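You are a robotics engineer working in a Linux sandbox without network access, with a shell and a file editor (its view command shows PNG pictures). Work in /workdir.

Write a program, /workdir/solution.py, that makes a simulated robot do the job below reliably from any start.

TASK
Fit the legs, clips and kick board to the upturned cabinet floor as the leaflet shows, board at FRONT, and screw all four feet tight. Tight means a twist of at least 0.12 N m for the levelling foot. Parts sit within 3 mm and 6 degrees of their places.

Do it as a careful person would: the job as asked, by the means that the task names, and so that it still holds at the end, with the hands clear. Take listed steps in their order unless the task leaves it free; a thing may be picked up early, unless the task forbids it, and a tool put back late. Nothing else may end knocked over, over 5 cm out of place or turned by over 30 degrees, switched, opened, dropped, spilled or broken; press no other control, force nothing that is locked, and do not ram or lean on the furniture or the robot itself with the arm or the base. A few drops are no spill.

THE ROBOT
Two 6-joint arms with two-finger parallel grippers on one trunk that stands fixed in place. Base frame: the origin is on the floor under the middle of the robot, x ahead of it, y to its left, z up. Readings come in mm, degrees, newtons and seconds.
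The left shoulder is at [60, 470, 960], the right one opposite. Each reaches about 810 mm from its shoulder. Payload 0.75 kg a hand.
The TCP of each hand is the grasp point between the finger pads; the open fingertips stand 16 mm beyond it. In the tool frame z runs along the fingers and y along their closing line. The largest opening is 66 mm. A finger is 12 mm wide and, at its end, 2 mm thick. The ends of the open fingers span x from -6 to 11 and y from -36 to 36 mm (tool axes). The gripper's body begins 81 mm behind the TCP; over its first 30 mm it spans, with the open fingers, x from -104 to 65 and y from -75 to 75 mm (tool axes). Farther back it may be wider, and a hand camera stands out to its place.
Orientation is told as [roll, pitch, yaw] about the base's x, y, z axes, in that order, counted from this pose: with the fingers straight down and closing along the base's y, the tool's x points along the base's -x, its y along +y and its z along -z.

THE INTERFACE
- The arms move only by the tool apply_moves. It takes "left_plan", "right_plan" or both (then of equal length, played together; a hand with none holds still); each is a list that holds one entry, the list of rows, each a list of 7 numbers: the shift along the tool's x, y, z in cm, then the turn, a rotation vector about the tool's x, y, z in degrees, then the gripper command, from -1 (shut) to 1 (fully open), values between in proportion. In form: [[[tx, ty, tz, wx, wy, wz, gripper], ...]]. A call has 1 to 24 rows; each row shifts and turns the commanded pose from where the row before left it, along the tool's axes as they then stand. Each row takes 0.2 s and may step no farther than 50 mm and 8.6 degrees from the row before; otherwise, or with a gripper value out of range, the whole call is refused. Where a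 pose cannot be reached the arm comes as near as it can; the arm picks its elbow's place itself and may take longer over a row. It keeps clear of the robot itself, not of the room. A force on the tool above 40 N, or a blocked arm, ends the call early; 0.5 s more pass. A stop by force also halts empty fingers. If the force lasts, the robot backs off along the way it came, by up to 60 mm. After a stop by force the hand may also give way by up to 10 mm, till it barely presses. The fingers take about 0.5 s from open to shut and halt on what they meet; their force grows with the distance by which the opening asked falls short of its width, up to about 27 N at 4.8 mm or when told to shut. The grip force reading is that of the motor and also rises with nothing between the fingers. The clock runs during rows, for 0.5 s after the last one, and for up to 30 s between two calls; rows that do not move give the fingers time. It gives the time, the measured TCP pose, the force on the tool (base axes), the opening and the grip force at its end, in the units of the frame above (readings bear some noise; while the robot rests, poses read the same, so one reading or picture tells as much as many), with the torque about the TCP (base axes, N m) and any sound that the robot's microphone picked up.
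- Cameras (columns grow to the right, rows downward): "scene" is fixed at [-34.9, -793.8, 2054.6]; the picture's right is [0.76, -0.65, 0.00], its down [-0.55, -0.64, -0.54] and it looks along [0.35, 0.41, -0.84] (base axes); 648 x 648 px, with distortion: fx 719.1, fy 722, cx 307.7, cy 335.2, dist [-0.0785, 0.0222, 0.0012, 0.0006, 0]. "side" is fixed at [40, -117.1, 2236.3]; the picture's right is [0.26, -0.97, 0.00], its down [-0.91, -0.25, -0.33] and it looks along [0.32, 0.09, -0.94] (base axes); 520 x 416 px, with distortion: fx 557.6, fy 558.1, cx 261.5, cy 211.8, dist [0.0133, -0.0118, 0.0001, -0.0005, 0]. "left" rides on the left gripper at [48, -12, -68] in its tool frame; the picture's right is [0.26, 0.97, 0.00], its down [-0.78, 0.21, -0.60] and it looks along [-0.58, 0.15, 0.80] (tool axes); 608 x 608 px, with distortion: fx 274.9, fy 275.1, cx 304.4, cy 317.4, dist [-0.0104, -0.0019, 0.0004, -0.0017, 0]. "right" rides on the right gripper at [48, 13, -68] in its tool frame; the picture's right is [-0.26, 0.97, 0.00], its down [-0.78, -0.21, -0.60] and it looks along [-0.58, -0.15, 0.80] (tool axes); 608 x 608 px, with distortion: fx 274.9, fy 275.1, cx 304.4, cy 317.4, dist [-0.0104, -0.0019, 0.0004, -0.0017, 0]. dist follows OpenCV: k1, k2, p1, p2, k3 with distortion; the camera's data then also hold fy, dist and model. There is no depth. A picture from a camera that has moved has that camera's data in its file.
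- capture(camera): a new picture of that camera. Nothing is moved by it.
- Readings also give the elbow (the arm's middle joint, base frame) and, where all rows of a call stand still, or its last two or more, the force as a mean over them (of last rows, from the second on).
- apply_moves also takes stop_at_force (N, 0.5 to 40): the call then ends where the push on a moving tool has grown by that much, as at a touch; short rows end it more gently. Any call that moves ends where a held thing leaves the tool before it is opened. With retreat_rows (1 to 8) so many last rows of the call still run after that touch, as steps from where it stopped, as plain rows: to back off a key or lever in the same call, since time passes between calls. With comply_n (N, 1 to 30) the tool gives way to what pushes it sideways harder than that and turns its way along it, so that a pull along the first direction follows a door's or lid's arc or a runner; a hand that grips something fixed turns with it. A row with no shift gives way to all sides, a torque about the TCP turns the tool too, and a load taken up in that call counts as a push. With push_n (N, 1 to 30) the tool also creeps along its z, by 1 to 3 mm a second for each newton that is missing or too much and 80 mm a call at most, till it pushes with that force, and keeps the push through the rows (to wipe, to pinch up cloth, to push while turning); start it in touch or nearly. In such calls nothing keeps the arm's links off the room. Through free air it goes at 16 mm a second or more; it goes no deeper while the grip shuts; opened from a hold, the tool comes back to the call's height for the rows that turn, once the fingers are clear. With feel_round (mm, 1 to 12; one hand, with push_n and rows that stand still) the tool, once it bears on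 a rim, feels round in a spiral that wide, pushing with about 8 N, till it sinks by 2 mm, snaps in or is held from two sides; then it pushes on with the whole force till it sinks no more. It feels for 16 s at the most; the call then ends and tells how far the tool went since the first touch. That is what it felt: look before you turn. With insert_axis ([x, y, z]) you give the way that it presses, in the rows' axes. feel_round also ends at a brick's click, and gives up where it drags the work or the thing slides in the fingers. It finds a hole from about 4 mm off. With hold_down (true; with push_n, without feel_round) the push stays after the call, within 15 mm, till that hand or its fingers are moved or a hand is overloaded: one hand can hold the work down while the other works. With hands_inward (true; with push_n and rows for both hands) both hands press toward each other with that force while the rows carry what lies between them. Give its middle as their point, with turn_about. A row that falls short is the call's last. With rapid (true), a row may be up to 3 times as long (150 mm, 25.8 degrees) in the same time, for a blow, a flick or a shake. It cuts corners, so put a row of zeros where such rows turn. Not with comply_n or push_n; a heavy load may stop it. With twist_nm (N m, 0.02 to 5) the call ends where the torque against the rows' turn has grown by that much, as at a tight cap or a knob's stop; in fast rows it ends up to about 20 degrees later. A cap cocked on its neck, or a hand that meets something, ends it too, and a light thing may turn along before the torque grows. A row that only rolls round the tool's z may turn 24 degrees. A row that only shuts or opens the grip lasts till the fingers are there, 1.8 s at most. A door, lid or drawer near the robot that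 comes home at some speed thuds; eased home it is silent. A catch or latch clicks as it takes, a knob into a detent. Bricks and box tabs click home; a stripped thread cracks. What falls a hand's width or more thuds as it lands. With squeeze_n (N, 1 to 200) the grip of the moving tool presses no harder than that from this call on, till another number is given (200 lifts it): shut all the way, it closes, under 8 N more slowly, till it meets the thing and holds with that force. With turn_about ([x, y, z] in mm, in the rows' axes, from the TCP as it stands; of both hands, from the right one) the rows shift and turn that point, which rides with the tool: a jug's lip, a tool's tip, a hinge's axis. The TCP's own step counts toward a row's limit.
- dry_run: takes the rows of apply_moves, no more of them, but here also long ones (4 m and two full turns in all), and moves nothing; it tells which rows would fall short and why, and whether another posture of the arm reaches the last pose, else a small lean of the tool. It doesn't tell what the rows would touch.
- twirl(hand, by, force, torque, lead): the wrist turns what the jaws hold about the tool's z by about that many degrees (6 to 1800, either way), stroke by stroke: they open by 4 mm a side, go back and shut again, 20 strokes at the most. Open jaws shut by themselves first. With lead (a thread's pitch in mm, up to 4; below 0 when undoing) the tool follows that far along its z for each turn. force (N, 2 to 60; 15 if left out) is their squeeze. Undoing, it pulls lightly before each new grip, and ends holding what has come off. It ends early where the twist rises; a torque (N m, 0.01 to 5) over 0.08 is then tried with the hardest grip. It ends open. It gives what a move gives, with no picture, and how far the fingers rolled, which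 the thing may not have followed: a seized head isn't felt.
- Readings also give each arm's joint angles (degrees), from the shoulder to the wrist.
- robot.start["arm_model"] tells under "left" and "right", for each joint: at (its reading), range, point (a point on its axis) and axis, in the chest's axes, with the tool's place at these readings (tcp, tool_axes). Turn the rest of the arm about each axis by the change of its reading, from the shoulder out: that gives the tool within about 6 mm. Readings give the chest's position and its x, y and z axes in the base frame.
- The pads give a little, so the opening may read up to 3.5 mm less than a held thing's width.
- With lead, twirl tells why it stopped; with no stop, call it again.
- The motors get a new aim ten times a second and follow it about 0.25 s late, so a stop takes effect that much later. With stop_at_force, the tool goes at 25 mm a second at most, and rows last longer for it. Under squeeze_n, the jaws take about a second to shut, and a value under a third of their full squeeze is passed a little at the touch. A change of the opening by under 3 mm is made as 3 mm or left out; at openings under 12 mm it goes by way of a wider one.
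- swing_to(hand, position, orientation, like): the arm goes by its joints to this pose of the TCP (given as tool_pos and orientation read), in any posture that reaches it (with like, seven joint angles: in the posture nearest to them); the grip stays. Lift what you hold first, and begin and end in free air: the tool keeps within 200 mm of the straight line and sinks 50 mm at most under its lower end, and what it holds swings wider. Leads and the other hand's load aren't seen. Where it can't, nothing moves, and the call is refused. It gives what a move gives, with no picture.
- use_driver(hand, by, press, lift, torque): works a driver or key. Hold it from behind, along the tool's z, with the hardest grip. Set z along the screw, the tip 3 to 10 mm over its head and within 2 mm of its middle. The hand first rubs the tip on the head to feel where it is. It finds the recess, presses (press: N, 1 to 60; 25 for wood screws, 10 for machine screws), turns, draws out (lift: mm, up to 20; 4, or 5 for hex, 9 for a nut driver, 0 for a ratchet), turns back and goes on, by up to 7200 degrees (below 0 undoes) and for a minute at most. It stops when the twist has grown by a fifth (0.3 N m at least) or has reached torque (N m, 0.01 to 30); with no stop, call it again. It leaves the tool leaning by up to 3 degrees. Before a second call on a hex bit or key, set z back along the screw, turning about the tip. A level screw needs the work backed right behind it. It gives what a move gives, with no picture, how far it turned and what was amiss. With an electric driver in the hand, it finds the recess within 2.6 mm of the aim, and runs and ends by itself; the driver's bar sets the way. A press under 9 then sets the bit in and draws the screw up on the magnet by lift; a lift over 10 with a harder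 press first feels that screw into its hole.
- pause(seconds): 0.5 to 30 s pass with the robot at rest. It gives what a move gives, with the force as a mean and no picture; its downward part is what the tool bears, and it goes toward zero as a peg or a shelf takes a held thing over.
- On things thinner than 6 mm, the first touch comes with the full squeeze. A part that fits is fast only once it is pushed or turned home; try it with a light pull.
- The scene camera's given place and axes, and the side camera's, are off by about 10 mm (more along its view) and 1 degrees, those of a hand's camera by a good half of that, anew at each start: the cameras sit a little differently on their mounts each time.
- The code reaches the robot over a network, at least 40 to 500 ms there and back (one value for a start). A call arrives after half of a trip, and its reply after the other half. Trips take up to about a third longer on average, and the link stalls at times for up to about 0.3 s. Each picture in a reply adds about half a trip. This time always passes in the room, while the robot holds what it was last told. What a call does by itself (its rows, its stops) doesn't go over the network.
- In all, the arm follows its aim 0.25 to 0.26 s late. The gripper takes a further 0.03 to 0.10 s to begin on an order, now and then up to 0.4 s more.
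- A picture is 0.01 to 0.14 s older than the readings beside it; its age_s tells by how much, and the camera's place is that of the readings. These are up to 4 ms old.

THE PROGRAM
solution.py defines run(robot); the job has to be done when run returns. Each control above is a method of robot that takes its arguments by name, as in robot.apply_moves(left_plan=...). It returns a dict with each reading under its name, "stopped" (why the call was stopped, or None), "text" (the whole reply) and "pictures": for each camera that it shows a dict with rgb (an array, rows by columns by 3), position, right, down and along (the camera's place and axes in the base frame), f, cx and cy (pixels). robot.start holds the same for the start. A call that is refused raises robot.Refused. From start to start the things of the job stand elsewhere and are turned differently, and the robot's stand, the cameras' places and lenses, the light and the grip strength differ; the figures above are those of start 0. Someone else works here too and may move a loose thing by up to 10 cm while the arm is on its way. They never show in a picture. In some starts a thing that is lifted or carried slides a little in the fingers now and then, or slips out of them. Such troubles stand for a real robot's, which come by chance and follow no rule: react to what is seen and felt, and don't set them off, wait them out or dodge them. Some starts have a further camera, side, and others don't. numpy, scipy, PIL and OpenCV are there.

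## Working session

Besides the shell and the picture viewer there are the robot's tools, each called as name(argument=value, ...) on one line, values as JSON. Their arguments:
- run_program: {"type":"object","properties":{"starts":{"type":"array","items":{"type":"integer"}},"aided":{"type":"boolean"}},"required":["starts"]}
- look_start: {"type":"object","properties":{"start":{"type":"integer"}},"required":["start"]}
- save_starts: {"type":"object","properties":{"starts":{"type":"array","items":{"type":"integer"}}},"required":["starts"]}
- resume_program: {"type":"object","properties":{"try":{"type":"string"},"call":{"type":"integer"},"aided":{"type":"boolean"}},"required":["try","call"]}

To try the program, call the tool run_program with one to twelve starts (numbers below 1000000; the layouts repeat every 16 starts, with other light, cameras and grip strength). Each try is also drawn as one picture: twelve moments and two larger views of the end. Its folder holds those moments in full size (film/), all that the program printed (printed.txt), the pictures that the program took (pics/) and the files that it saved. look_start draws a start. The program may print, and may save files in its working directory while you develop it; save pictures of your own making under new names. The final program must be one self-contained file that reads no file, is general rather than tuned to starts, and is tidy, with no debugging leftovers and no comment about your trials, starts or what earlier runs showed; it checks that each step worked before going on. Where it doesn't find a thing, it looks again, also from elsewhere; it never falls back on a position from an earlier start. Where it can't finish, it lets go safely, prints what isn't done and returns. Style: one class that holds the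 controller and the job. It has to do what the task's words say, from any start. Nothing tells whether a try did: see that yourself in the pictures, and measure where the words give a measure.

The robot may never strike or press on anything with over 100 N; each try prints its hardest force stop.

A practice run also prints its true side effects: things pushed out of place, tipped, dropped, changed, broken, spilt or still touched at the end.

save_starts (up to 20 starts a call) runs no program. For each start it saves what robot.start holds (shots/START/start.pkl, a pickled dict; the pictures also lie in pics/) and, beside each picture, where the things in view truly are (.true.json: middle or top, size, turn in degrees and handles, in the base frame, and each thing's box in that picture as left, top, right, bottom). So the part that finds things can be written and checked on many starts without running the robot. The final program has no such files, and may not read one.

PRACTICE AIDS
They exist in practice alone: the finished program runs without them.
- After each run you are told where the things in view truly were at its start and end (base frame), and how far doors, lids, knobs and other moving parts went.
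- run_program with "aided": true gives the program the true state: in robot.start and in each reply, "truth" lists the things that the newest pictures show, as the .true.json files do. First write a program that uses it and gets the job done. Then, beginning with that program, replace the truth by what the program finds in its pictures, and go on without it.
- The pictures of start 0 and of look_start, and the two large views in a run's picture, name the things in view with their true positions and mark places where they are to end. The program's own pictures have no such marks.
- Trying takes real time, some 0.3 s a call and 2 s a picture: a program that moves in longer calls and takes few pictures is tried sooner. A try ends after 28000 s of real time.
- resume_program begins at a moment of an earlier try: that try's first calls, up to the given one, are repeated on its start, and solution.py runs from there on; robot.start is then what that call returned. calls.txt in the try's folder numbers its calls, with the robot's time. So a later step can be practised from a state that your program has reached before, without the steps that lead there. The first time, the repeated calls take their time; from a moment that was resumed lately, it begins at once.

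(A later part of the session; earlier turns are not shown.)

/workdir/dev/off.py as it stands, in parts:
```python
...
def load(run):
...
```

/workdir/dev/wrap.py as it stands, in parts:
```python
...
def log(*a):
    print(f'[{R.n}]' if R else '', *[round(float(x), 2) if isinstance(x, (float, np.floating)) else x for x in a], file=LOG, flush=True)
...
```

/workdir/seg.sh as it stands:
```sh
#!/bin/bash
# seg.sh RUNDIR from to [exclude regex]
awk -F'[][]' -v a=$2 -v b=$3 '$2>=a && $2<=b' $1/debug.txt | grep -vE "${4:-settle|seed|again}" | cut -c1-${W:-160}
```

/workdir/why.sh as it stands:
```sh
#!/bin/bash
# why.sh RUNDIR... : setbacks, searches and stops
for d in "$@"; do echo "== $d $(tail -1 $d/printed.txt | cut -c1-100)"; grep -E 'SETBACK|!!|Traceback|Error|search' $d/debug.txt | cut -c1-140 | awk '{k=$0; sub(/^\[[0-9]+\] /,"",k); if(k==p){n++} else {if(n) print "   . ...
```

run_program(starts=[22,23,24,25,26,27,28,29,30,31,32,33], aided=true)

```text
start 22: the program ran to its end; ended at 1949 s after 835 calls; force stops 1, the hardest at 40 N; side effects: none; picture: runs/018_start22/film.png
truly, at the start (base frame, mm): cabinet floor panel middle [534.0, -12.0, 769.0], turned -85.0 degrees; cabinet leg middle [430.0, -206.0, 793.0], turned -95.0 degrees; cabinet leg middle [425.0, -311.0, 793.0], turned -90.0 degrees; cabinet leg middle [492.0, -224.0, 793.0], turned -89.0 degrees; cabinet leg middle [495.0, -318.0, 793.0], turned -111.0 degrees; kick board clip middle [436.0, 315.0, 757.0], turned -117.0 degrees; kick board clip middle [539.0, 318.0, 757.0], turned -56.0 degrees; oak kick board middle [495.0, 190.0, 804.0], turned -177.0 degrees; levelling foot middle [562.0, -211.0, 768.0], turned -88.0 degrees; levelling foot middle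 [582.0, -307.0, 768.0], turned -121.0 degrees; levelling foot middle [639.0, -219.0, 768.0], turned -87.0 degrees; levelling foot middle [696.0, -324.0, 768.0], turned -92.0 degrees; board rest middle [495.0, 197.0, 763.0], turned -177.0 degrees
truly, at the end (base frame, mm): cabinet floor panel middle [532.0, -14.0, 769.0], turned -86.0 degrees; cabinet leg middle [467.0, 86.0, 815.0], turned -87.0 degrees; cabinet leg middle [612.0, 97.0, 815.0], turned -86.0 degrees; cabinet leg middle [482.0, -123.0, 815.0], turned -87.0 degrees; cabinet leg middle [627.0, -112.0, 815.0], turned -86.0 degrees; kick board clip middle [455.0, 85.0, 799.0], turned -85.0 degrees; kick board clip middle [470.0, -124.0, 799.0], turned -84.0 degrees; oak kick board middle [428.0, -23.0, 814.0], turned -86.0 degrees; levelling foot middle [467.0, 86.0, 850.0], turned -94.0 degrees; levelling foot middle [612.0, 97.0, 850.0], turned -134.0 degrees; levelling foot middle [482.0, -123.0, 850.0], turned -93.0 degrees; levelling foot middle [627.0, -112.0, 850.0], turned -78.0 degrees; bearing ring middle [430.0, 425.0, 754.0], turned -90.0 degrees; bearing ring middle [430.0, 510.0, 754.0], turned -90.0 degrees; faucet cartridge middle [518.0, 510.0, 782.0], turned -90.0 degrees; cartridge nut middle [520.0, 425.0, 759.0], turned -90.0 degrees
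calls 835 time 1948.6 undone [] failures 1

start 23: the program ran to its end; ended at 2165 s after 930 calls; force stops 3, the hardest at 40 N; side effects: none; picture: runs/018_start23/film.png
truly, at the start (base frame, mm): cabinet floor panel middle [560.0, -7.0, 769.0], turned -82.0 degrees; cabinet leg middle [412.0, -215.0, 793.0], turned -96.0 degrees; cabinet leg middle [414.0, -285.0, 793.0], turned -103.0 degrees; cabinet leg middle [491.0, -208.0, 793.0], turned -96.0 degrees; cabinet leg middle [502.0, -300.0, 793.0], turned -82.0 degrees; kick board clip middle [464.0, 299.0, 757.0], turned -75.0 degrees; kick board clip middle [559.0, 317.0, 757.0], turned -119.0 degrees; oak kick board middle [526.0, 201.0, 804.0], turned 175.0 degrees; levelling foot middle [596.0, -220.0, 768.0], turned -85.0 degrees; levelling foot middle [589.0, -306.0, 768.0], turned -92.0 degrees; levelling foot middle [692.0, -226.0, 768.0], turned -92.0 degrees; levelling foot middle [689.0, -296.0, 768.0], turned -92.0 degrees; board rest middle [527.0, 208.0, 763.0], turned 175.0 degrees; bearing ring middle [430.0, 425.0, 754.0], turned -90.0 degrees; cartridge nut middle [520.0, 425.0, 759.0], turned -90.0 degrees
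truly, at the end (base frame, mm): cabinet floor panel middle [558.0, -7.0, 769.0], turned -83.0 degrees; cabinet leg middle [659.0, -100.0, 815.0], turned -83.0 degrees; cabinet leg middle [632.0, 109.0, 815.0], turned -83.0 degrees; cabinet leg middle [514.0, -118.0, 815.0], turned -82.0 degrees; cabinet leg middle [486.0, 90.0, 815.0], turned -83.0 degrees; kick board clip middle [474.0, 88.0, 799.0], turned -84.0 degrees; kick board clip middle [503.0, -119.0, 799.0], turned -84.0 degrees; oak kick board middle [455.0, -19.0, 814.0], turned -82.0 degrees; levelling foot middle [659.0, -100.0, 850.0], turned -107.0 degrees; levelling foot middle [632.0, 109.0, 850.0], turned -100.0 degrees; levelling foot middle [514.0, -118.0, 850.0], turned -84.0 degrees; levelling foot middle [486.0, 90.0, 850.0], turned -84.0 degrees; bearing ring middle [430.0, 425.0, 754.0], turned -90.0 degrees; bearing ring middle [430.0, 510.0, 754.0], turned -90.0 degrees; faucet cartridge middle [518.0, 510.0, 782.0], turned -90.0 degrees; cartridge nut middle [520.0, 425.0, 759.0], turned -90.0 degrees
calls 930 time 2165.2 undone [] failures 4

start 24: the program ran to its end; ended at 4474 s after 1787 calls; force stops 1, the hardest at 40 N; side effects: none; picture: runs/018_start24/film.png
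truly, at the start (base frame, mm): cabinet floor panel middle [559.0, 4.0, 769.0], turned -94.0 degrees; cabinet leg middle [429.0, -200.0, 793.0], turned -93.0 degrees; cabinet leg middle [405.0, -283.0, 793.0], turned -88.0 degrees; cabinet leg middle [500.0, -217.0, 793.0], turned -83.0 degrees; cabinet leg middle [500.0, -320.0, 793.0], turned -94.0 degrees; kick board clip middle [415.0, 302.0, 757.0], turned -76.0 degrees; kick board clip middle [572.0, 323.0, 757.0], turned -120.0 degrees; oak kick board middle [516.0, 209.0, 804.0], turned 177.0 degrees; levelling foot middle [591.0, -204.0, 768.0], turned -101.0 degrees; levelling foot middle [591.0, -297.0, 768.0], turned -97.0 degrees; levelling foot middle [665.0, -215.0, 768.0], turned -90.0 degrees; levelling foot middle [775.0, -283.0, 768.0], turned -117.0 degrees; board rest middle [516.0, 216.0, 763.0], turned 177.0 degrees; bearing ring middle [430.0, 425.0, 754.0], turned -90.0 degrees
truly, at the end (base frame, mm): cabinet floor panel middle [555.0, 6.0, 769.0], turned -94.0 degrees; cabinet leg middle [506.0, 115.0, 815.0], turned -94.0 degrees; cabinet leg middle [651.0, 104.0, 815.0], turned -5.0 degrees; cabinet leg middle [490.0, -95.0, 815.0], turned -94.0 degrees; cabinet leg middle [635.0, -105.0, 815.0], turned -94.0 degrees; kick board clip middle [494.0, 116.0, 799.0], turned -94.0 degrees; kick board clip middle [478.0, -94.0, 799.0], turned -94.0 degrees; oak kick board middle [450.0, 13.0, 814.0], turned -94.0 degrees; levelling foot middle [591.0, -204.0, 768.0], turned -101.0 degrees; levelling foot middle [651.0, 104.0, 850.0], turned -86.0 degrees; levelling foot middle [665.0, -215.0, 768.0], turned -90.0 degrees; levelling foot middle [775.0, -283.0, 768.0], turned -117.0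 degrees; plinth leaflet middle [816.0, -11.0, 883.0], turned -89.0 degrees; board rest middle [516.0, 216.0, 763.0], turned 176.0 degrees; faucet lever middle [649.0, 415.0, 769.0], turned -90.0 degrees; cartridge nut middle [520.0, 425.0, 759.0], turned -90.0 degrees
calls 1787 time 4473.6 undone ['rear left foot', 'rear right foot', 'front left foot', 'front right foot'] failures 7

start 25: the program ran to its end; ended at 526 s after 288 calls; force stops 6, the hardest at 40 N; side effects: plinth board is still touched; picture: runs/018_start25/film.png
truly, at the start (base frame, mm): cabinet floor panel middle [564.0, -10.0, 769.0], turned -82.0 degrees; cabinet leg middle [374.0, -103.0, 793.0], turned -80.0 degrees; cabinet leg middle [370.0, -196.0, 793.0], turned -85.0 degrees; cabinet leg middle [466.0, -225.0, 793.0], turned -97.0 degrees; cabinet leg middle [450.0, -316.0, 793.0], turned -81.0 degrees; kick board clip middle [501.0, 294.0, 757.0], turned -89.0 degrees; kick board clip middle [633.0, 309.0, 757.0], turned -99.0 degrees; oak kick board middle [509.0, 213.0, 804.0], turned 178.0 degrees; levelling foot middle [553.0, -218.0, 768.0], turned -96.0 degrees; levelling foot middle [589.0, -290.0, 768.0], turned -90.0 degrees; levelling foot middle [648.0, -221.0, 768.0], turned -89.0 degrees; levelling foot middle [675.0, -316.0, 768.0], turned -72.0 degrees; board rest middle [509.0, 220.0, 763.0], turned 178.0 degrees; bearing ring middle [430.0, 425.0, 754.0], turned -90.0 degrees
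truly, at the end (base frame, mm): cabinet floor panel middle [564.0, -11.0, 769.0], turned -82.0 degrees; cabinet leg middle [636.0, 106.0, 815.0], turned -82.0 degrees; cabinet leg middle [666.0, -102.0, 815.0], turned -82.0 degrees; cabinet leg middle [521.0, -123.0, 815.0], turned -82.0 degrees; cabinet leg middle [492.0, 85.0, 815.0], turned -82.0 degrees; kick board clip middle [480.0, 83.0, 799.0], turned -82.0 degrees; kick board clip middle [510.0, -125.0, 799.0], turned -82.0 degrees; oak kick board middle [445.0, -23.0, 863.0], turned -78.0 degrees; levelling foot middle [553.0, -218.0, 768.0], turned -96.0 degrees; levelling foot middle [589.0, -290.0, 768.0], turned -90.0 degrees; levelling foot middle [648.0, -221.0, 768.0], turned -89.0 degrees; levelling foot middle [675.0, -316.0, 768.0], turned -72.0 degrees; board rest middle [509.0, 221.0, 763.0], turned 177.0 degrees; plinth leaflet middle [839.0, -29.0, 883.0], turned -89.0 degrees
calls 288 time 526.2 undone ['front board', 'rear left foot', 'rear right foot', 'front left foot', 'front right foot'] failures 6

start 26: the program ran to its end; ended at 1932 s after 831 calls; force stops 0; side effects: none; picture: runs/018_start26/film.png
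truly, at the start (base frame, mm): cabinet floor panel middle [538.0, 47.0, 769.0], turned -87.0 degrees; cabinet leg middle [372.0, -175.0, 793.0], turned -85.0 degrees; cabinet leg middle [420.0, -250.0, 793.0], turned -95.0 degrees; cabinet leg middle [435.0, -176.0, 793.0], turned -89.0 degrees; cabinet leg middle [513.0, -153.0, 793.0], turned -84.0 degrees; kick board clip middle [388.0, 358.0, 757.0], turned -82.0 degrees; kick board clip middle [514.0, 345.0, 757.0], turned -77.0 degrees; oak kick board middle [497.0, 251.0, 804.0], turned -179.0 degrees; levelling foot middle [580.0, -149.0, 768.0], turned -86.0 degrees; levelling foot middle [584.0, -264.0, 768.0], turned -102.0 degrees; levelling foot middle [710.0, -157.0, 768.0], turned -83.0 degrees; levelling foot middle [663.0, -235.0, 768.0], turned -96.0 degrees; board rest middle [497.0, 257.0, 763.0], turned -179.0 degrees
truly, at the end (base frame, mm): cabinet floor panel middle [535.0, 43.0, 769.0], turned -88.0 degrees; cabinet leg middle [619.0, 151.0, 815.0], turned 2.0 degrees; cabinet leg middle [626.0, -59.0, 815.0], turned -88.0 degrees; cabinet leg middle [474.0, 147.0, 815.0], turned -89.0 degrees; cabinet leg middle [480.0, -63.0, 815.0], turned -89.0 degrees; kick board clip middle [461.0, 146.0, 799.0], turned -87.0 degrees; kick board clip middle [468.0, -64.0, 799.0], turned -87.0 degrees; oak kick board middle [430.0, 39.0, 814.0], turned -88.0 degrees; levelling foot middle [474.0, 147.0, 850.0], turned -137.0 degrees; levelling foot middle [619.0, 151.0, 850.0], turned -119.0 degrees; levelling foot middle [480.0, -63.0, 850.0], turned -103.0 degrees; levelling foot middle [626.0, -59.0, 850.0], turned -105.0 degrees; bearing ring middle [430.0, 475.0, 754.0], turned -90.0 degrees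; bearing ring middle [430.0, 560.0, 754.0], turned -90.0 degrees; cartridge nut middle [520.0, 475.0, 759.0], turned -90.0 degrees; faucet cartridge middle [518.0, 560.0, 782.0], turned -90.0 degrees
calls 831 time 1931.8 undone [] failures 5

start 27: the program ran to its end; ended at 2362 s after 1046 calls; force stops 0; side effects: none; picture: runs/018_start27/film.png
truly, at the start (base frame, mm): cabinet floor panel middle [520.0, -9.0, 769.0], turned -87.0 degrees; cabinet leg middle [407.0, -223.0, 793.0], turned -86.0 degrees; cabinet leg middle [417.0, -328.0, 793.0], turned -92.0 degrees; cabinet leg middle [479.0, -208.0, 793.0], turned -94.0 degrees; cabinet leg middle [508.0, -304.0, 793.0], turned -107.0 degrees; kick board clip middle [419.0, 286.0, 757.0], turned -97.0 degrees; kick board clip middle [560.0, 321.0, 757.0], turned -59.0 degrees; oak kick board middle [565.0, 208.0, 804.0], turned -174.0 degrees; levelling foot middle [574.0, -209.0, 768.0], turned -88.0 degrees; levelling foot middle [578.0, -320.0, 768.0], turned -89.0 degrees; levelling foot middle [695.0, -208.0, 768.0], turned -83.0 degrees; levelling foot middle [722.0, -295.0, 768.0], turned -61.0 degrees; board rest middle [564.0, 215.0, 763.0], turned -174.0 degrees; bearing ring middle [430.0, 425.0, 754.0], turned -90.0 degrees; cartridge nut middle [520.0, 425.0, 759.0], turned -90.0 degrees
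truly, at the end (base frame, mm): cabinet floor panel middle [518.0, -10.0, 769.0], turned -87.0 degrees; cabinet leg middle [600.0, 100.0, 815.0], turned 3.0 degrees; cabinet leg middle [455.0, 92.0, 815.0], turned -88.0 degrees; cabinet leg middle [612.0, -110.0, 815.0], turned -87.0 degrees; cabinet leg middle [466.0, -117.0, 815.0], turned -87.0 degrees; kick board clip middle [443.0, 91.0, 799.0], turned -86.0 degrees; kick board clip middle [454.0, -118.0, 799.0], turned -87.0 degrees; oak kick board middle [414.0, -15.0, 814.0], turned -87.0 degrees; levelling foot middle [612.0, -110.0, 850.0], turned -87.0 degrees; levelling foot middle [600.0, 100.0, 850.0], turned -110.0 degrees; levelling foot middle [466.0, -117.0, 850.0], turned -101.0 degrees; levelling foot middle [455.0, 92.0, 850.0], turned -40.0 degrees; bearing ring middle [430.0, 425.0, 754.0], turned -90.0 degrees; bearing ring middle [430.0, 510.0, 754.0], turned -90.0 degrees; faucet cartridge middle [518.0, 510.0, 782.0], turned -90.0 degrees; cartridge nut middle [520.0, 425.0, 759.0], turned -90.0 degrees
calls 1046 time 2361.8 undone [] failures 2

start 28: the program ran to its end; ended at 1876 s after 781 calls; force stops 2, the hardest at 40 N; side effects: none; picture: runs/018_start28/film.png
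truly, at the start (base frame, mm): cabinet floor panel middle [537.0, -12.0, 769.0], turned -96.0 degrees; cabinet leg middle [393.0, -227.0, 793.0], turned -88.0 degrees; cabinet leg middle [410.0, -300.0, 793.0], turned -107.0 degrees; cabinet leg middle [507.0, -220.0, 793.0], turned -93.0 degrees; cabinet leg middle [488.0, -299.0, 793.0], turned -106.0 degrees; kick board clip middle [444.0, 298.0, 757.0], turned -76.0 degrees; kick board clip middle [629.0, 334.0, 757.0], turned -118.0 degrees; oak kick board middle [528.0, 196.0, 804.0], turned 177.0 degrees; levelling foot middle [597.0, -223.0, 768.0], turned -89.0 degrees; levelling foot middle [593.0, -322.0, 768.0], turned -92.0 degrees; levelling foot middle [671.0, -217.0, 768.0], turned -85.0 degrees; levelling foot middle [668.0, -313.0, 768.0], turned -111.0 degrees; board rest middle [528.0, 203.0, 763.0], turned 177.0 degrees; bearing ring middle [430.0, 425.0, 754.0], turned -90.0 degrees; cartridge nut middle [520.0, 425.0, 759.0], turned -90.0 degrees
truly, at the end (base frame, mm): cabinet floor panel middle [536.0, -13.0, 769.0], turned -97.0 degrees; cabinet leg middle [612.0, -127.0, 815.0], turned -97.0 degrees; cabinet leg middle [636.0, 82.0, 815.0], turned -97.0 degrees; cabinet leg middle [467.0, -110.0, 815.0], turned -97.0 degrees; cabinet leg middle [491.0, 98.0, 815.0], turned -98.0 degrees; kick board clip middle [480.0, 99.0, 799.0], turned -96.0 degrees; kick board clip middle [455.0, -109.0, 799.0], turned -96.0 degrees; oak kick board middle [433.0, -2.0, 814.0], turned -97.0 degrees; levelling foot middle [491.0, 98.0, 850.0], turned -94.0 degrees; levelling foot middle [636.0, 82.0, 850.0], turned -87.0 degrees; levelling foot middle [467.0, -110.0, 850.0], turned -107.0 degrees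; levelling foot middle [612.0, -127.0, 850.0], turned -98.0 degrees; bearing ring middle [430.0, 425.0, 754.0], turned -90.0 degrees; bearing ring middle [430.0, 510.0, 754.0], turned -90.0 degrees; faucet cartridge middle [518.0, 510.0, 782.0], turned -90.0 degrees; cartridge nut middle [520.0, 425.0, 759.0], turned -90.0 degrees
calls 781 time 1875.4 undone [] failures 2

start 29: the program ran to its end; ended at 1986 s after 853 calls; force stops 1, the hardest at 40 N; side effects: none; picture: runs/018_start29/film.png
truly, at the start (base frame, mm): cabinet floor panel middle [514.0, -11.0, 769.0], turned -93.0 degrees; cabinet leg middle [414.0, -215.0, 793.0], turned -61.0 degrees; cabinet leg middle [415.0, -318.0, 793.0], turned -85.0 degrees; cabinet leg middle [511.0, -211.0, 793.0], turned -85.0 degrees; cabinet leg middle [499.0, -329.0, 793.0], turned -85.0 degrees; kick board clip middle [449.0, 323.0, 757.0], turned -68.0 degrees; kick board clip middle [605.0, 306.0, 757.0], turned -107.0 degrees; oak kick board middle [571.0, 218.0, 804.0], turned -178.0 degrees; levelling foot middle [582.0, -219.0, 768.0], turned -92.0 degrees; levelling foot middle [587.0, -295.0, 768.0], turned -99.0 degrees; levelling foot middle [669.0, -221.0, 768.0], turned -89.0 degrees; levelling foot middle [744.0, -282.0, 768.0], turned -70.0 degrees; board rest middle [571.0, 224.0, 763.0], turned -178.0 degrees; bearing ring middle [430.0, 425.0, 754.0], turned -90.0 degrees; cartridge nut middle [520.0, 425.0, 759.0], turned -90.0 degrees
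truly, at the end (base frame, mm): cabinet floor panel middle [512.0, -11.0, 769.0], turned -93.0 degrees; cabinet leg middle [606.0, 89.0, 815.0], turned -3.0 degrees; cabinet leg middle [595.0, -121.0, 815.0], turned -93.0 degrees; cabinet leg middle [449.0, -113.0, 815.0], turned -4.0 degrees; cabinet leg middle [460.0, 96.0, 815.0], turned -94.0 degrees; kick board clip middle [448.0, 97.0, 799.0], turned -93.0 degrees; kick board clip middle [437.0, -113.0, 799.0], turned -93.0 degrees; oak kick board middle [407.0, -6.0, 814.0], turned -93.0 degrees; levelling foot middle [595.0, -121.0, 850.0], turned -88.0 degrees; levelling foot middle [606.0, 89.0, 850.0], turned -94.0 degrees; levelling foot middle [460.0, 96.0, 850.0], turned -91.0 degrees; levelling foot middle [449.0, -113.0, 850.0], turned -73.0 degrees; bearing ring middle [430.0, 425.0, 754.0], turned -90.0 degrees; bearing ring middle [430.0, 510.0, 754.0], turned -90.0 degrees; faucet cartridge middle [518.0, 510.0, 782.0], turned -90.0 degrees; cartridge nut middle [520.0, 425.0, 759.0], turned -90.0 degrees
calls 853 time 1985.6 undone [] failures 2

start 30: the program ran to its end; ended at 1368 s after 633 calls; force stops 0; side effects: none; picture: runs/018_start30/film.png
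truly, at the start (base frame, mm): cabinet floor panel middle [591.0, -64.0, 769.0], turned -86.0 degrees; cabinet leg middle [445.0, -265.0, 793.0], turned -84.0 degrees; cabinet leg middle [426.0, -331.0, 793.0], turned -99.0 degrees; cabinet leg middle [550.0, -268.0, 793.0], turned -89.0 degrees; cabinet leg middle [503.0, -340.0, 793.0], turned -108.0 degrees; kick board clip middle [488.0, 273.0, 757.0], turned -78.0 degrees; kick board clip middle [590.0, 287.0, 757.0], turned -87.0 degrees; oak kick board middle [572.0, 153.0, 804.0], turned 167.0 degrees; levelling foot middle [639.0, -276.0, 768.0], turned -99.0 degrees; levelling foot middle [637.0, -375.0, 768.0], turned -90.0 degrees; levelling foot middle [734.0, -265.0, 768.0], turned -80.0 degrees; levelling foot middle [726.0, -347.0, 768.0], turned -73.0 degrees; board rest middle [574.0, 159.0, 763.0], turned 167.0 degrees
truly, at the end (base frame, mm): cabinet floor panel middle [590.0, -64.0, 769.0], turned -86.0 degrees; cabinet leg middle [411.0, -163.0, 768.0], turned 128.0 degrees; cabinet leg middle [670.0, 48.0, 815.0], turned -85.0 degrees; cabinet leg middle [686.0, -162.0, 815.0], turned -86.0 degrees; cabinet leg middle [446.0, -318.0, 769.0], turned -106.0 degrees; kick board clip middle [488.0, 273.0, 757.0], turned -78.0 degrees; kick board clip middle [590.0, 287.0, 757.0], turned -87.0 degrees; oak kick board middle [572.0, 153.0, 804.0], turned 167.0 degrees; levelling foot middle [639.0, -276.0, 768.0], turned -99.0 degrees; levelling foot middle [637.0, -375.0, 768.0], turned -90.0 degrees; levelling foot middle [734.0, -265.0, 768.0], turned -80.0 degrees; levelling foot middle [726.0, -347.0, 768.0], turned -73.0 degrees; bearing ring middle [480.0, 460.0, 754.0], turned -90.0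 degrees; bearing ring middle [480.0, 375.0, 754.0], turned -90.0 degrees; faucet cartridge middle [568.0, 460.0, 782.0], turned -90.0 degrees; cartridge nut middle [570.0, 375.0, 759.0], turned -90.0 degrees
calls 633 time 1367.2 undone ['front left leg', 'front right leg', 'front right clip', 'front left clip', 'front board', 'rear left foot', 'rear right foot', 'front left foot', 'front right foot'] failures 8

start 31: the program ran to its end; ended at 551 s after 296 calls; force stops 0; side effects: none; picture: runs/018_start31/film.png
truly, at the start (base frame, mm): cabinet floor panel middle [494.0, -3.0, 769.0], turned -84.0 degrees; cabinet leg middle [377.0, -204.0, 793.0], turned -96.0 degrees; cabinet leg middle [420.0, -282.0, 793.0], turned -125.0 degrees; cabinet leg middle [506.0, -210.0, 793.0], turned -85.0 degrees; cabinet leg middle [501.0, -299.0, 793.0], turned -110.0 degrees; kick board clip middle [427.0, 314.0, 757.0], turned -96.0 degrees; kick board clip middle [554.0, 322.0, 757.0], turned -108.0 degrees; oak kick board middle [502.0, 205.0, 804.0], turned 175.0 degrees; levelling foot middle [591.0, -228.0, 768.0], turned -82.0 degrees; levelling foot middle [586.0, -303.0, 768.0], turned -91.0 degrees; levelling foot middle [674.0, -229.0, 768.0], turned -89.0 degrees; levelling foot middle [754.0, -303.0, 768.0], turned -81.0 degrees; board rest middle [503.0, 212.0, 763.0], turned 175.0 degrees; bearing ring middle [430.0, 425.0, 754.0], turned -90.0 degrees; cartridge nut middle [520.0, 425.0, 759.0], turned -90.0 degrees
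truly, at the end (base frame, mm): cabinet floor panel middle [493.0, -4.0, 769.0], turned -84.0 degrees; cabinet leg middle [570.0, 109.0, 815.0], turned 6.0 degrees; cabinet leg middle [592.0, -100.0, 815.0], turned -83.0 degrees; cabinet leg middle [447.0, -114.0, 815.0], turned -84.0 degrees; cabinet leg middle [425.0, 94.0, 815.0], turned -84.0 degrees; kick board clip middle [414.0, 93.0, 799.0], turned -84.0 degrees; kick board clip middle [436.0, -115.0, 799.0], turned -83.0 degrees; oak kick board middle [429.0, 2.0, 814.0], turned -174.0 degrees; levelling foot middle [591.0, -228.0, 768.0], turned -82.0 degrees; levelling foot middle [586.0, -303.0, 768.0], turned -91.0 degrees; levelling foot middle [674.0, -229.0, 768.0], turned -89.0 degrees; levelling foot middle [754.0, -303.0, 768.0], turned -81.0 degrees; board rest middle [503.0, 212.0, 763.0], turned 175.0 degrees; bearing ring middle [430.0, 425.0, 754.0], turned -90.0 degrees; bearing ring middle [430.0, 510.0, 754.0], turned -90.0 degrees; faucet cartridge middle [518.0, 510.0, 782.0], turned -90.0 degrees
calls 296 time 551.2 undone ['front board', 'rear left foot', 'rear right foot', 'front left foot', 'front right foot'] failures 7

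start 32: the program ran to its end; ended at 593 s after 292 calls; force stops 0; side effects: plinth board is still touched; picture: runs/018_start32/film.png
truly, at the start (base frame, mm): cabinet floor panel middle [559.0, -24.0, 769.0], turned -92.0 degrees; cabinet leg middle [375.0, -182.0, 793.0], turned -89.0 degrees; cabinet leg middle [414.0, -253.0, 793.0], turned -71.0 degrees; cabinet leg middle [506.0, -218.0, 793.0], turned -86.0 degrees; cabinet leg middle [500.0, -291.0, 793.0], turned -103.0 degrees; kick board clip middle [498.0, 341.0, 757.0], turned -118.0 degrees; kick board clip middle [617.0, 315.0, 757.0], turned -62.0 degrees; oak kick board middle [499.0, 194.0, 804.0], turned 165.0 degrees; levelling foot middle [588.0, -225.0, 768.0], turned -110.0 degrees; levelling foot middle [593.0, -304.0, 768.0], turned -95.0 degrees; levelling foot middle [694.0, -227.0, 768.0], turned -84.0 degrees; levelling foot middle [702.0, -318.0, 768.0], turned -82.0 degrees; board rest middle [501.0, 201.0, 763.0], turned 165.0 degrees; bearing ring middle [430.0, 425.0, 754.0], turned -90.0 degrees
truly, at the end (base frame, mm): cabinet floor panel middle [558.0, -23.0, 769.0], turned -92.0 degrees; cabinet leg middle [649.0, 80.0, 815.0], turned -1.0 degrees; cabinet leg middle [643.0, -131.0, 815.0], turned -91.0 degrees; cabinet leg middle [497.0, -127.0, 815.0], turned -91.0 degrees; cabinet leg middle [503.0, 83.0, 815.0], turned -91.0 degrees; kick board clip middle [486.0, -126.0, 799.0], turned -91.0 degrees; kick board clip middle [492.0, 83.0, 799.0], turned -92.0 degrees; oak kick board middle [419.0, 137.0, 796.0], turned 177.0 degrees; levelling foot middle [588.0, -225.0, 768.0], turned -110.0 degrees; levelling foot middle [593.0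, -304.0, 768.0], turned -95.0 degrees; levelling foot middle [694.0, -227.0, 768.0], turned -84.0 degrees; levelling foot middle [702.0, -318.0, 768.0], turned -82.0 degrees; board rest middle [501.0, 202.0, 763.0], turned 164.0 degrees; bearing ring middle [430.0, 425.0, 754.0], turned -90.0 degrees; cartridge nut middle [520.0, 425.0, 759.0], turned -90.0 degrees; bearing ring middle [430.0, 510.0, 754.0], turned -90.0 degrees
calls 292 time 592.8 undone ['front board', 'rear left foot', 'rear right foot', 'front left foot', 'front right foot'] failures 7

start 33: the program ran to its end; ended at 2123 s after 818 calls; force stops 0; side effects: none; picture: runs/018_start33/film.png
truly, at the start (base frame, mm): cabinet floor panel middle [577.0, 83.0, 769.0], turned -91.0 degrees; cabinet leg middle [384.0, -78.0, 793.0], turned -64.0 degrees; cabinet leg middle [376.0, -183.0, 793.0], turned -107.0 degrees; cabinet leg middle [491.0, -125.0, 793.0], turned -78.0 degrees; cabinet leg middle [478.0, -217.0, 793.0], turned -98.0 degrees; kick board clip middle [427.0, 428.0, 757.0], turned -63.0 degrees; kick board clip middle [619.0, 372.0, 757.0], turned -78.0 degrees; oak kick board middle [520.0, 282.0, 804.0], turned -179.0 degrees; levelling foot middle [590.0, -122.0, 768.0], turned -86.0 degrees; levelling foot middle [575.0, -215.0, 768.0], turned -91.0 degrees; levelling foot middle [674.0, -110.0, 768.0], turned -85.0 degrees; levelling foot middle [685.0, -197.0, 768.0], turned -91.0 degrees; board rest middle [520.0, 289.0, 763.0], turned -179.0 degrees; bearing ring middle [430.0, 525.0, 754.0], turned -90.0 degrees; cartridge nut middle [520.0, 525.0, 759.0], turned -90.0 degrees
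truly, at the end (base frame, mm): cabinet floor panel middle [577.0, 83.0, 769.0], turned -91.0 degrees; cabinet leg middle [666.0, 187.0, 815.0], turned -2.0 degrees; cabinet leg middle [520.0, 189.0, 815.0], turned -1.0 degrees; cabinet leg middle [517.0, -21.0, 815.0], turned -91.0 degrees; cabinet leg middle [663.0, -23.0, 815.0], turned 179.0 degrees; kick board clip middle [509.0, 189.0, 799.0], turned -91.0 degrees; kick board clip middle [506.0, -21.0, 799.0], turned -92.0 degrees; oak kick board middle [474.0, 85.0, 814.0], turned -91.0 degrees; levelling foot middle [520.0, 189.0, 850.0], turned -122.0 degrees; levelling foot middle [666.0, 187.0, 850.0], turned -87.0 degrees; levelling foot middle [517.0, -21.0, 850.0], turned -87.0 degrees; levelling foot middle [663.0, -23.0, 850.0], turned -97.0 degrees; bearing ring middle [430.0, 525.0, 754.0], turned -90.0 degrees; bearing ring middle [430.0, 610.0, 754.0], turned -90.0 degrees; cartridge nut middle [520.0, 525.0, 759.0], turned -90.0 degrees; faucet cartridge middle [518.0, 610.0, 782.0], turned -90.0 degrees
calls 818 time 2122.9 undone [] failures 0
```

```bash
cd /workdir; ./why.sh runs/018_* | grep -v "torque grew" | cut -c1-130 | awk '/^   \.\.\.x/{next} {print}' | head -150
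```

```text
== runs/018_start22 calls 835 time 1948.6 undone [] failures 1
[251] !! stopped: stopped in row 24 (left hand): the force on the tool passed its limit at 40 N (the readings are from after the s
[252] SETBACK stopped in row 24 (left hand): the force on the tool passed its limit at 40 N (the readings are from after the stop)
== runs/018_start23 calls 930 time 2165.2 undone [] failures 4
[26] search ['board']
[281] !! stopped: stopped in row 4 (right hand): the force on the tool passed its limit at 40 N (the readings are from after the s
[282] SETBACK stopped in row 4 (right hand): the force on the tool passed its limit at 40 N (the readings are from after the stop)
[301] !! stopped: stopped in row 5 (right hand): the force on the tool passed its limit at 40 N (the readings are from after the s
[302] SETBACK stopped in row 5 (right hand): the force on the tool passed its limit at 40 N (the readings are from after the stop)
[321] !! stopped: stopped in row 4 (right hand): the force on the tool passed its limit at 40 N (the readings are from after the s
[322] SETBACK stopped in row 4 (right hand): the force on the tool passed its limit at 40 N (the readings are from after the stop)
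[357] SETBACK the front board does not sit right
== runs/018_start24 calls 1787 time 4473.6 undone ['rear left foot', 'rear right foot', 'front left foot', 'front right 
[237] !! stopped: stopped in row 24 (left hand): the force on the tool passed its limit at 40 N (the readings are from after the s
[238] SETBACK stopped in row 24 (left hand): the force on the tool passed its limit at 40 N (the readings are from after the stop)
[524] SETBACK the rear left foot does not come tight
[762] SETBACK the rear left foot does not come tight
[1016] SETBACK the rear left foot does not come tight
[1288] SETBACK the rear left foot does not come tight
[1531] SETBACK the rear left foot does not come tight
[1787] SETBACK the rear left foot does not come tight
== runs/018_start25 calls 288 time 526.2 undone ['front board', 'rear left foot', 'rear right foot', 'front left foot', 
[259] !! stopped: stopped in row 3 (left hand): the force on the tool passed its limit at 40 N (the readings are from after the st
[260] SETBACK stopped in row 3 (left hand): the force on the tool passed its limit at 40 N (the readings are from after the stop);
[261] !! stopped: stopped in row 5 (left hand): the force on the tool passed its limit at 40 N (the readings are from after the st
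[262] SETBACK stopped in row 5 (left hand): the force on the tool passed its limit at 40 N (the readings are from after the stop);
[263] !! stopped: stopped in row 6 (left hand): the force on the tool passed its limit at 40 N (the readings are from after the st
[264] SETBACK stopped in row 6 (left hand): the force on the tool passed its limit at 40 N (the readings are from after the stop);
[265] !! stopped: stopped in row 5 (left hand): the force on the tool passed its limit at 40 N (the readings are from after the st
[266] SETBACK stopped in row 5 (left hand): the force on the tool passed its limit at 40 N (the readings are from after the stop);
[285] !! stopped: stopped in row 12 (left hand): the force on the tool passed its limit at 40 N (the readings are from after the s
[286] SETBACK stopped in row 12 (left hand): the force on the tool passed its limit at 40 N (the readings are from after the stop)
[287] !! stopped: stopped in row 5 (left hand): the force on the tool passed its limit at 40 N (the readings are from after the st
[288] SETBACK stopped in row 5 (left hand): the force on the tool passed its limit at 40 N (the readings are from after the stop);
== runs/018_start26 calls 831 time 1931.8 undone [] failures 5
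[220] SETBACK the front board does not sit right
[434] SETBACK a foot does not come down
== runs/018_start27 calls 1046 time 2361.8 undone [] failures 2
[276] SETBACK the hand is held up
[665] SETBACK the hand is held up
== runs/018_start28 calls 781 time 1875.4 undone [] failures 2
[171] !! stopped: stopped in row 6 (left hand): the force on the tool passed its limit at 40 N (the readings are from after the st
[172] SETBACK stopped in row 6 (left hand): the force on the tool passed its limit at 40 N (the readings are from after the stop);
[246] !! stopped: stopped in row 16 (left hand): the force on the tool passed its limit at 40 N (the readings are from after the s
[247] SETBACK stopped in row 16 (left hand): the force on the tool passed its limit at 40 N (the readings are from after the stop)
== runs/018_start29 calls 853 time 1985.6 undone [] failures 2
[225] !! stopped: stopped in row 24 (left hand): the force on the tool passed its limit at 40 N (the readings are from after the s
[226] SETBACK stopped in row 24 (left hand): the force on the tool passed its limit at 40 N (the readings are from after the stop)
[806] !! stopped: stopped in row 19 (right hand): the held thing left the tool; the commanded pose is now the measured one
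[807] SETBACK stopped in row 19 (right hand): the held thing left the tool; the commanded pose is now the measured one
== runs/018_start30 calls 633 time 1367.2 undone ['front left leg', 'front right leg', 'front right clip', 'front left c
[88] !! stopped: stopped in row 9 (right hand): the held thing left the tool; the commanded pose is now the measured one
[89] SETBACK a leg slipped out of the fingers
[91] search ['leg']
[165] !! stopped: stopped in row 6 (right hand): the held thing left the tool; the commanded pose is now the measured one
[166] SETBACK a leg slipped out of the fingers
[168] search ['leg']
[313] SETBACK no leg can be brought to its place
[315] search ['leg']
[377] SETBACK no leg can be brought to its place
[379] search ['leg']
[441] SETBACK no leg can be brought to its place
[443] search ['leg']
[505] SETBACK no leg can be brought to its place
[507] search ['leg']
[569] SETBACK no leg can be brought to its place
[571] search ['leg']
[633] SETBACK no leg can be brought to its place
== runs/018_start31 calls 296 time 551.2 undone ['front board', 'rear left foot', 'rear right foot', 'front left foot', 
[158] SETBACK the hand is held up
[250] SETBACK a board is not between the fingers
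[252] search ['board']
[259] SETBACK a board is not between the fingers
[261] search ['board']
[268] SETBACK a board is not between the fingers
[270] search ['board']
[277] SETBACK a board is not between the fingers
[279] search ['board']
[287] SETBACK a board is not between the fingers
[289] search ['board']
[296] SETBACK a board is not between the fingers
== runs/018_start32 calls 292 time 592.8 undone ['front board', 'rear left foot', 'rear right foot', 'front left foot', 
[33] !! left hand out of reach, approached as far as the arm can row 2 (row 2: joint 2 at its end (1 is at the shoulder); short by
[36] !! left hand out of reach, approached as far as the arm can row 1 (row 1: joint 2 at its end (1 is at the shoulder); short by
[38] !! left hand out of reach, approached as far as the arm can row 1 (row 1: joint 2 at its end (1 is at the shoulder); short by
[40] !! left hand out of reach, approached as far as the arm can row 1 (row 1: joint 2 at its end (1 is at the shoulder); short by
[42] !! left hand out of reach, approached as far as the arm can row 1 (row 1: joint 2 at its end (1 is at the shoulder); short by
[44] !! left hand out of reach, approached as far as the arm can row 1 (row 1: joint 2 at its end (1 is at the shoulder); short by
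[46] !! left hand out of reach, approached as far as the arm can row 1 (row 1: joint 2 at its end (1 is at the shoulder); short by
[47] SETBACK the hand is held up
[58] !! left hand out of reach, approached as far as the arm can row 4 (row 4: joint 2 at its end (1 is at the shoulder); short by
[62] !! left hand out of reach, approached as far as the arm can row 3 (row 3: joint 2 at its end (1 is at the shoulder); short by
[64] !! left hand out of reach, approached as far as the arm can row 3 (row 3: joint 2 at its end (1 is at the shoulder); short by
[267] SETBACK a board does not come down
== runs/018_start33 calls 818 time 2122.9 undone [] failures 0
```

```bash
cd /workdir && W=170 ./seg.sh runs/018_start22 236 262 'settle|again|seed'; cat dev/rec.py; python3 - <<'E'
import pickle,numpy as np
np.set_printoptions(precision=1,suppress=True,linewidth=200)
L=pickle.load(open('/workdir/runs/018_start22/log.pkl','rb'))
for n in range(247,253):
    e=L[n]; r=e.get('reply',{})
    if e['name']=='apply_moves':
        print(n,len(e['args']['left_plan'][0]),r['left_tool_pos'],r['left_orientation'],r['left_force'],r['left_joint angles'],r['left_width'])
print(np.array(L[251]['args']['left_plan'][0])); print(L[251]['reply']['text'][:600])
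E
```

```text
[238]   look 238 left 1.3s pa0:1.00/199 bo1:0.84/51 re2:0.89/53 cl3:0.98/66 le8:0.65/43
[238]    approach [ 0.06  0.01  0.01 -0.01  0.   -0.04] 40.0
[242]   look 242 left 0.5s pa0:0.98/120 bo1:0.96/52 re2:0.83/46 cl3:1.00/32
[248]    width 15.7 27.0
[250]   look 250 left 0.4s pa0:1.00/133 bo1H:1.00/45 re2:0.90/40 cl3:0.98/44
[250]        in hand [  23.73    0.07   75.64 -119.33 -119.53   15.43]
[250]    like 0.67
[250] CHECKPOINT held_front_board call 250 time 490.2
[251] !! stopped: stopped in row 24 (left hand): the force on the tool passed its limit at 40 N (the readings are from after the stop); the commanded pose is now the meas
[252] SETBACK stopped in row 24 (left hand): the force on the tool passed its limit at 40 N (the readings are from after the stop); the commanded pose is now the measured
[254]   look 254 left 0.2s pa0:1.00/68 bo1H:1.00/45
[254]        in hand [  23.7     0.07   75.72 -119.48 -119.45   15.41]
[256]    pressed [ 0.45 -0.25  0.14] [3.1, -4.2, 9.0]
[260]   look 260 left 0.3s pa0:1.00/81 bo1:0.87/53 cl4:0.82/45 fo11:0.84/64
[260] plan front board [368.97 -22.73 749.95] left 1.12 tilt 15.0 z 78.78 None
[262]   look 262 left 0.9s pa0:0.89/211 bo1:0.76/63 cl4:0.91/43 fo11:0.90/59
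[262]    approach [-0.06 -0.28  0.   -0.01 -0.03  0.01] 40.0


# ======================================================================== development only
import pickle, time, traceback, sys, os
np.set_printoptions(precision=2, suppress=True, linewidth=200)


class Recorder:
    """Passes calls on to the robot and keeps the replies (without pixels)."""
    def __init__(s, robot):
        s.r = robot; s.Refused = robot.Refused; s.start = robot.start; s.n = 0
        s.log = [dict(name='start', args={}, reply=s.strip(robot.start))]
        s.truth = robot.start.get('truth')
    def strip(s, r):
        r = dict(r); r['pictures'] = {c: {k: v for k, v in p.items() if k != 'rgb'} for c, p in r.get('pictures', {}).items()}
        return r
    def __getattr__(s, name):
        def call(**k):
            s.n += 1
            try: r = getattr(s.r, name)(**k)
            except s.Refused as e:
                log('!! refused', name, e); s.log.append(dict(name=name, args=k, refused=str(e))); raise
            s.log.append(dict(name=name, args=k, reply=s.strip(r)))
            if r.get('truth'): s.truth = r['truth']
            if r.get('stopped'): log('!! stopped:', r['stopped'])
            for key in r:
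                if 'reach' in key or 'sound' in key or 'heard' in key: log('!!', key, r[key])
            return r
        return call
    def save(s): pickle.dump(s.log, open('log.pkl', 'wb'))
247 7 [491.6, 193.7, 837.1] [1.4, -14.0, -178.5] [14.2, -9.4, 0.2] [29.4, 48.1, 0.0, 58.5, 8.4, 84.8, -150.6] 43.7
248 3 [491.5, 193.6, 837.2] [1.5, -14.1, -178.5] [3.6, -1.6, 0.3] [29.3, 48.1, 0.0, 58.5, 8.5, 84.8, -150.6] 15.7
249 4 [491.4, 193.7, 847.7] [1.5, -14.3, -178.6] [16.3, -9.3, -3.0] [29.3, 47.5, 0.0, 57.5, 8.5, 86.6, -150.5] 15.7
251 24 [419.6, -28.7, 929.0] [-0.7, -15.1, -86.4] [-7.7, 9.1, -3.3] [51.2, 52.3, 0.0, 32.8, 9.3, 82.9, -35.5] 15.7
[[-0.7  0.1 -3.3 -0.2  1.   0.2 -1. ]
 [-0.6  0.1 -2.3 -0.  -0.   0.1 -1. ]
 [-0.6  0.1 -2.3 -0.1 -0.1  0.1 -1. ]
 [-0.6  0.1 -2.3  0.  -0.   0.1 -1. ]
 [-0.  -0.   0.   1.3 -2.3 -0.3 -1. ]
 [-0.   0.   0.  -0.   0.  -0.  -1. ]
 [-0.1  1.7  0.2 -0.9  1.6 -6.4 -1. ]
 [-0.4  1.5  0.2 -1.   1.3 -6.5 -1. ]
 [-0.6  1.5  0.2 -1.2  1.1 -6.5 -1. ]
 [-0.8  1.4  0.2 -1.3  0.8 -6.5 -1. ]
 [-1.1  1.3  0.2 -1.5  0.6 -6.5 -1. ]
 [-1.2  1.1  0.2 -1.6  0.3 -6.5 -1. ]
 [-1.4  0.9  0.2 -1.6  0.1 -6.5 -1. ]
 [-1.5  0.7  0.2 -1.6 -0.2 -6.5 -1. ]
 [-1.6  0.4  0.2 -1.5 -0.5 -6.5 -1. ]
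 [-1.7  0.2  0.2 -1.4 -0.7 -6.5 -1. ]
 [-1.7 -0.1  0.2 -1.3 -1.  -6.5 -1. ]
 [-1.7 -0.3  0.2 -1.1 -1.2 -6.5 -1. ]
 [-1.7 -0.6  0.2 -0.9 -1.4 -6.5 -1. ]
 [-1.6 -0.8  0.2 -0.6 -1.5 -6.5 -1. ]
 [ 0.  -0.   0.   0.   0.   0.  -1. ]
 [-0.1 -0.1 -0.7 -1.3 -1.9  0.6 -1. ]
 [ 0.6 -0.   2.  -0.   0.  -0.1 -1. ]
 [ 0.6 -0.   2.  -0.   0.  -0.1 -1. ]]
time: 496.7
left_tool_pos: [419.6, -28.7, 929.0]
left_orientation: [-0.7, -15.1, -86.4]
left_force: [-7.7, 9.1, -3.3]
left_ft_torque: [-0.03, -0.07, -0.05]
left_width: 15.7
left_grasp_force: 27.1
left_joint angles: [51.2, 52.3, 0.0, 32.8, 9.3, 82.9, -35.5]
left_elbow: [232.1, 257.2, 1096.0]
right_tool_pos: [255.8, -456.5, 1038.5]
right_orientation: [-0.5, -1.4, 1.3]
right_force: [0.7, -0.3, 0.1]
right_ft_torque: [0.02, 0.05, -0.01]
right_width: 57.8
right_grasp_force: 0.1
right_joint angles: [4.6, -32.0, 0.0, 123.5, -0.6, 87.2, 3.3]
right_elbow: [-48.0, -479.0, 1246.1]
left joints allow a turn
```

```bash
cd /workdir && cat > dev/stops.py <<'E'
import pickle,numpy as np,sys
np.set_printoptions(precision=1,suppress=True,linewidth=220)
for run in sys.argv[1:]:
    L=pickle.load(open(run+'/log.pkl','rb')); prev=None
    for n,e in enumerate(L):
        r=e.get('reply',{})
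        if r.get('stopped') and ('40 N' in r['stopped'] or 'block' in r['stopped']):
            s='left' if 'left_plan' in e['args'] else 'right'; rows=np.array(e['args'][s+'_plan'][0]); k=int(r['stopped'].split()[3])
            print(run[-7:],n,s,'row',k,'of',len(rows),'from',prev[s+'_tool_pos'],'to',r[s+'_tool_pos'],'q',r[s+'_joint angles'],'w',r[s+'_width'],'F',r[s+'_force']); print('     ',' '.join(str(x[:6]) for x in rows[max(0,k-3):k]))
        if 'left_tool_pos' in r: prev=r
E
python3 dev/stops.py runs/018_*
```

```text
start22 251 left row 24 of 24 from [491.4, 193.7, 847.7] to [419.6, -28.7, 929.0] q [51.2, 52.3, 0.0, 32.8, 9.3, 82.9, -35.5] w 15.7 F [-7.7, 9.1, -3.3]
      [-0.1 -0.1 -0.7 -1.3 -1.9  0.6] [ 0.6 -0.   2.  -0.   0.  -0.1] [ 0.6 -0.   2.  -0.   0.  -0.1]
start23 281 right row 4 of 14 from [384.6, 85.5, 834.1] to [381.4, 79.5, 861.0] q [58.4, 53.4, 0.0, 44.5, 4.4, 63.7, -8.4] w 15.6 F [3.0, 6.0, 1.4]
      [-1.2  0.1 -2.8  0.   0.  -0. ] [-1.2  0.1 -2.8  0.   0.  -0. ] [-0.  0. -0.  0. -0.  0.]
start23 301 right row 5 of 14 from [383.9, 86.2, 835.7] to [382.2, 82.1, 871.9] q [58.6, 53.6, 0.0, 42.0, 4.1, 65.8, -7.9] w 15.6 F [4.9, 8.8, 0.4]
      [-1.2  0.1 -2.8  0.   0.  -0. ] [ 0. -0.  0.  0. -0.  0.] [ 1.5 -2.4 -0.2 -2.4  1.9 -5.7]
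start23 321 right row 4 of 14 from [382.8, 86.5, 832.9] to [381.0, 82.2, 864.0] q [58.8, 53.8, 0.0, 43.1, 3.7, 64.6, -7.8] w 15.6 F [4.3, 7.9, 1.1]
      [-1.2  0.  -2.8  0.   0.  -0. ] [-1.2  0.  -2.8  0.   0.  -0. ] [ 0.  0.  0. -0.  0.  0.]
start24 237 left row 24 of 24 from [518.7, 219.2, 846.1] to [450.5, 19.0, 901.9] q [46.0, 54.3, 0.0, 33.5, 9.3, 87.1, 129.4] w 15.5 F [-5.5, 6.3, -2.9]
      [-0.3 -0.2  2.2 -0.4 -0.3 -0.2] [ 0.3 -0.1 -0.9  2.2  1.8  0.2] [0. 0. 0. 0. 0. 0.]
start25 259 left row 3 of 4 from [452.7, -31.0, 898.2] to [449.2, -30.7, 893.2] q [49.6, 54.1, 0.0, 36.9, 8.5, 72.8, -34.2] w 15.6 F [-6.7, 8.6, -2.4]
      [-0.3 -0.3 -0.5 -0.6 -1.2  0.2] [ 0.1 -0.3  0.5  0.  -0.3  0.1] [0. 0. 0. 0. 0. 0.]
start25 261 left row 5 of 11 from [448.7, -29.3, 888.3] to [434.5, -29.3, 872.7] q [51.3, 53.5, 0.0, 41.2, 6.1, 71.4, -27.4] w 15.6 F [-15.0, 19.6, -6.2]
      [-1.6 -2.2 -2.7 -2.9 -2.6 -4.6] [ 0.1 -2.4 -0.1 -1.5 -0.6 -4.7] [ 0.6 -2.4 -0.2 -1.2 -0.9 -4.3]
start25 263 left row 6 of 13 from [435.5, -28.6, 875.1] to [426.6, -24.9, 887.5] q [51.6, 52.4, 0.0, 40.3, 6.0, 75.3, -26.5] w 15.6 F [-14.1, 15.6, -8.3]
      [-0.8 -1.2 -2.9 -1.1 -3.9  0.9] [ 0.6 -1.2 -0.1 -0.3 -1.3  0.2] [ 0.9 -1.3 -0.2 -0.3 -1.3  0.2]
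start25 265 left row 5 of 11 from [427.5, -24.9, 889.7] to [419.3, -23.0, 895.9] q [52.1, 49.3, 0.0, 44.5, 5.8, 73.4, -26.4] w 15.6 F [-19.7, 25.6, -6.2]
      [-0.4 -1.  -1.3 -0.7 -3.2  0.8] [ 0.4 -1.  -0.1 -0.5 -1.9  0.3] [ 0.7 -1.1 -0.1 -0.6 -1.9  0.3]
start25 285 left row 12 of 12 from [379.2, -45.7, 835.2] to [451.8, -32.3, 894.7] q [49.4, 54.2, 0.0, 36.5, 8.8, 72.4, -34.4] w 15.6 F [-6.9, 9.6, -3.0]
      [-0.4  0.1 -0.6 -1.4 -2.3  0.5] [0. 0. 0. 0. 0. 0.] [ 0.6 -0.2  1.4  0.6  1.2 -0.2]
start25 287 left row 5 of 12 from [451.9, -32.3, 897.8] to [439.0, -33.7, 894.3] q [51.0, 53.6, 0.0, 37.3, 6.7, 73.7, -27.8] w 15.6 F [-21.7, 26.7, -6.3]
      [-1.6 -2.2 -2.7 -2.9 -2.5 -4.6] [ 0.1 -2.5 -0.1 -1.5 -0.5 -4.6] [ 0.8 -2.5 -0.3 -1.2 -0.8 -4.2]
start28 171 left row 6 of 7 from [457.4, -118.9, 889.7] to [458.1, -119.1, 881.1] q [59.5, 62.6, 0.0, 28.9, -16.1, 53.1, 24.0] w 38.8 F [-15.2, 27.0, -2.1]
      [ 0.2  0.   0.3  0.  -0.   0. ] [ 0.4  0.   0.3 -0.1  0.5  0.1] [ 0.  0.  0. -0.  0.  0.]
start28 246 left row 16 of 24 from [532.8, 198.1, 845.1] to [476.0, 72.8, 962.0] q [41.9, 50.7, 0.0, 28.3, 5.2, 98.0, 89.8] w 15.6 F [-1.0, 1.5, -1.4]
      [ 1.7 -0.6  0.1  1.2  0.3 -6.6] [ 1.8 -0.3  0.1  1.1  0.5 -6.6] [ 1.8 -0.1  0.1  1.   0.7 -6.7]
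start29 225 left row 24 of 24 from [575.7, 222.3, 848.0] to [402.0, -8.0, 920.8] q [53.9, 52.3, 0.0, 33.2, 1.6, 90.2, 141.1] w 15.6 F [1.7, -3.3, 0.4]
      [-0.  -0.1  2.7 -1.  -1.3  0.1] [ 0.  -0.1  2.7 -1.  -1.3  0.1] [ 0.1 -0.1 -0.3  1.8  2.2  0.1]
```

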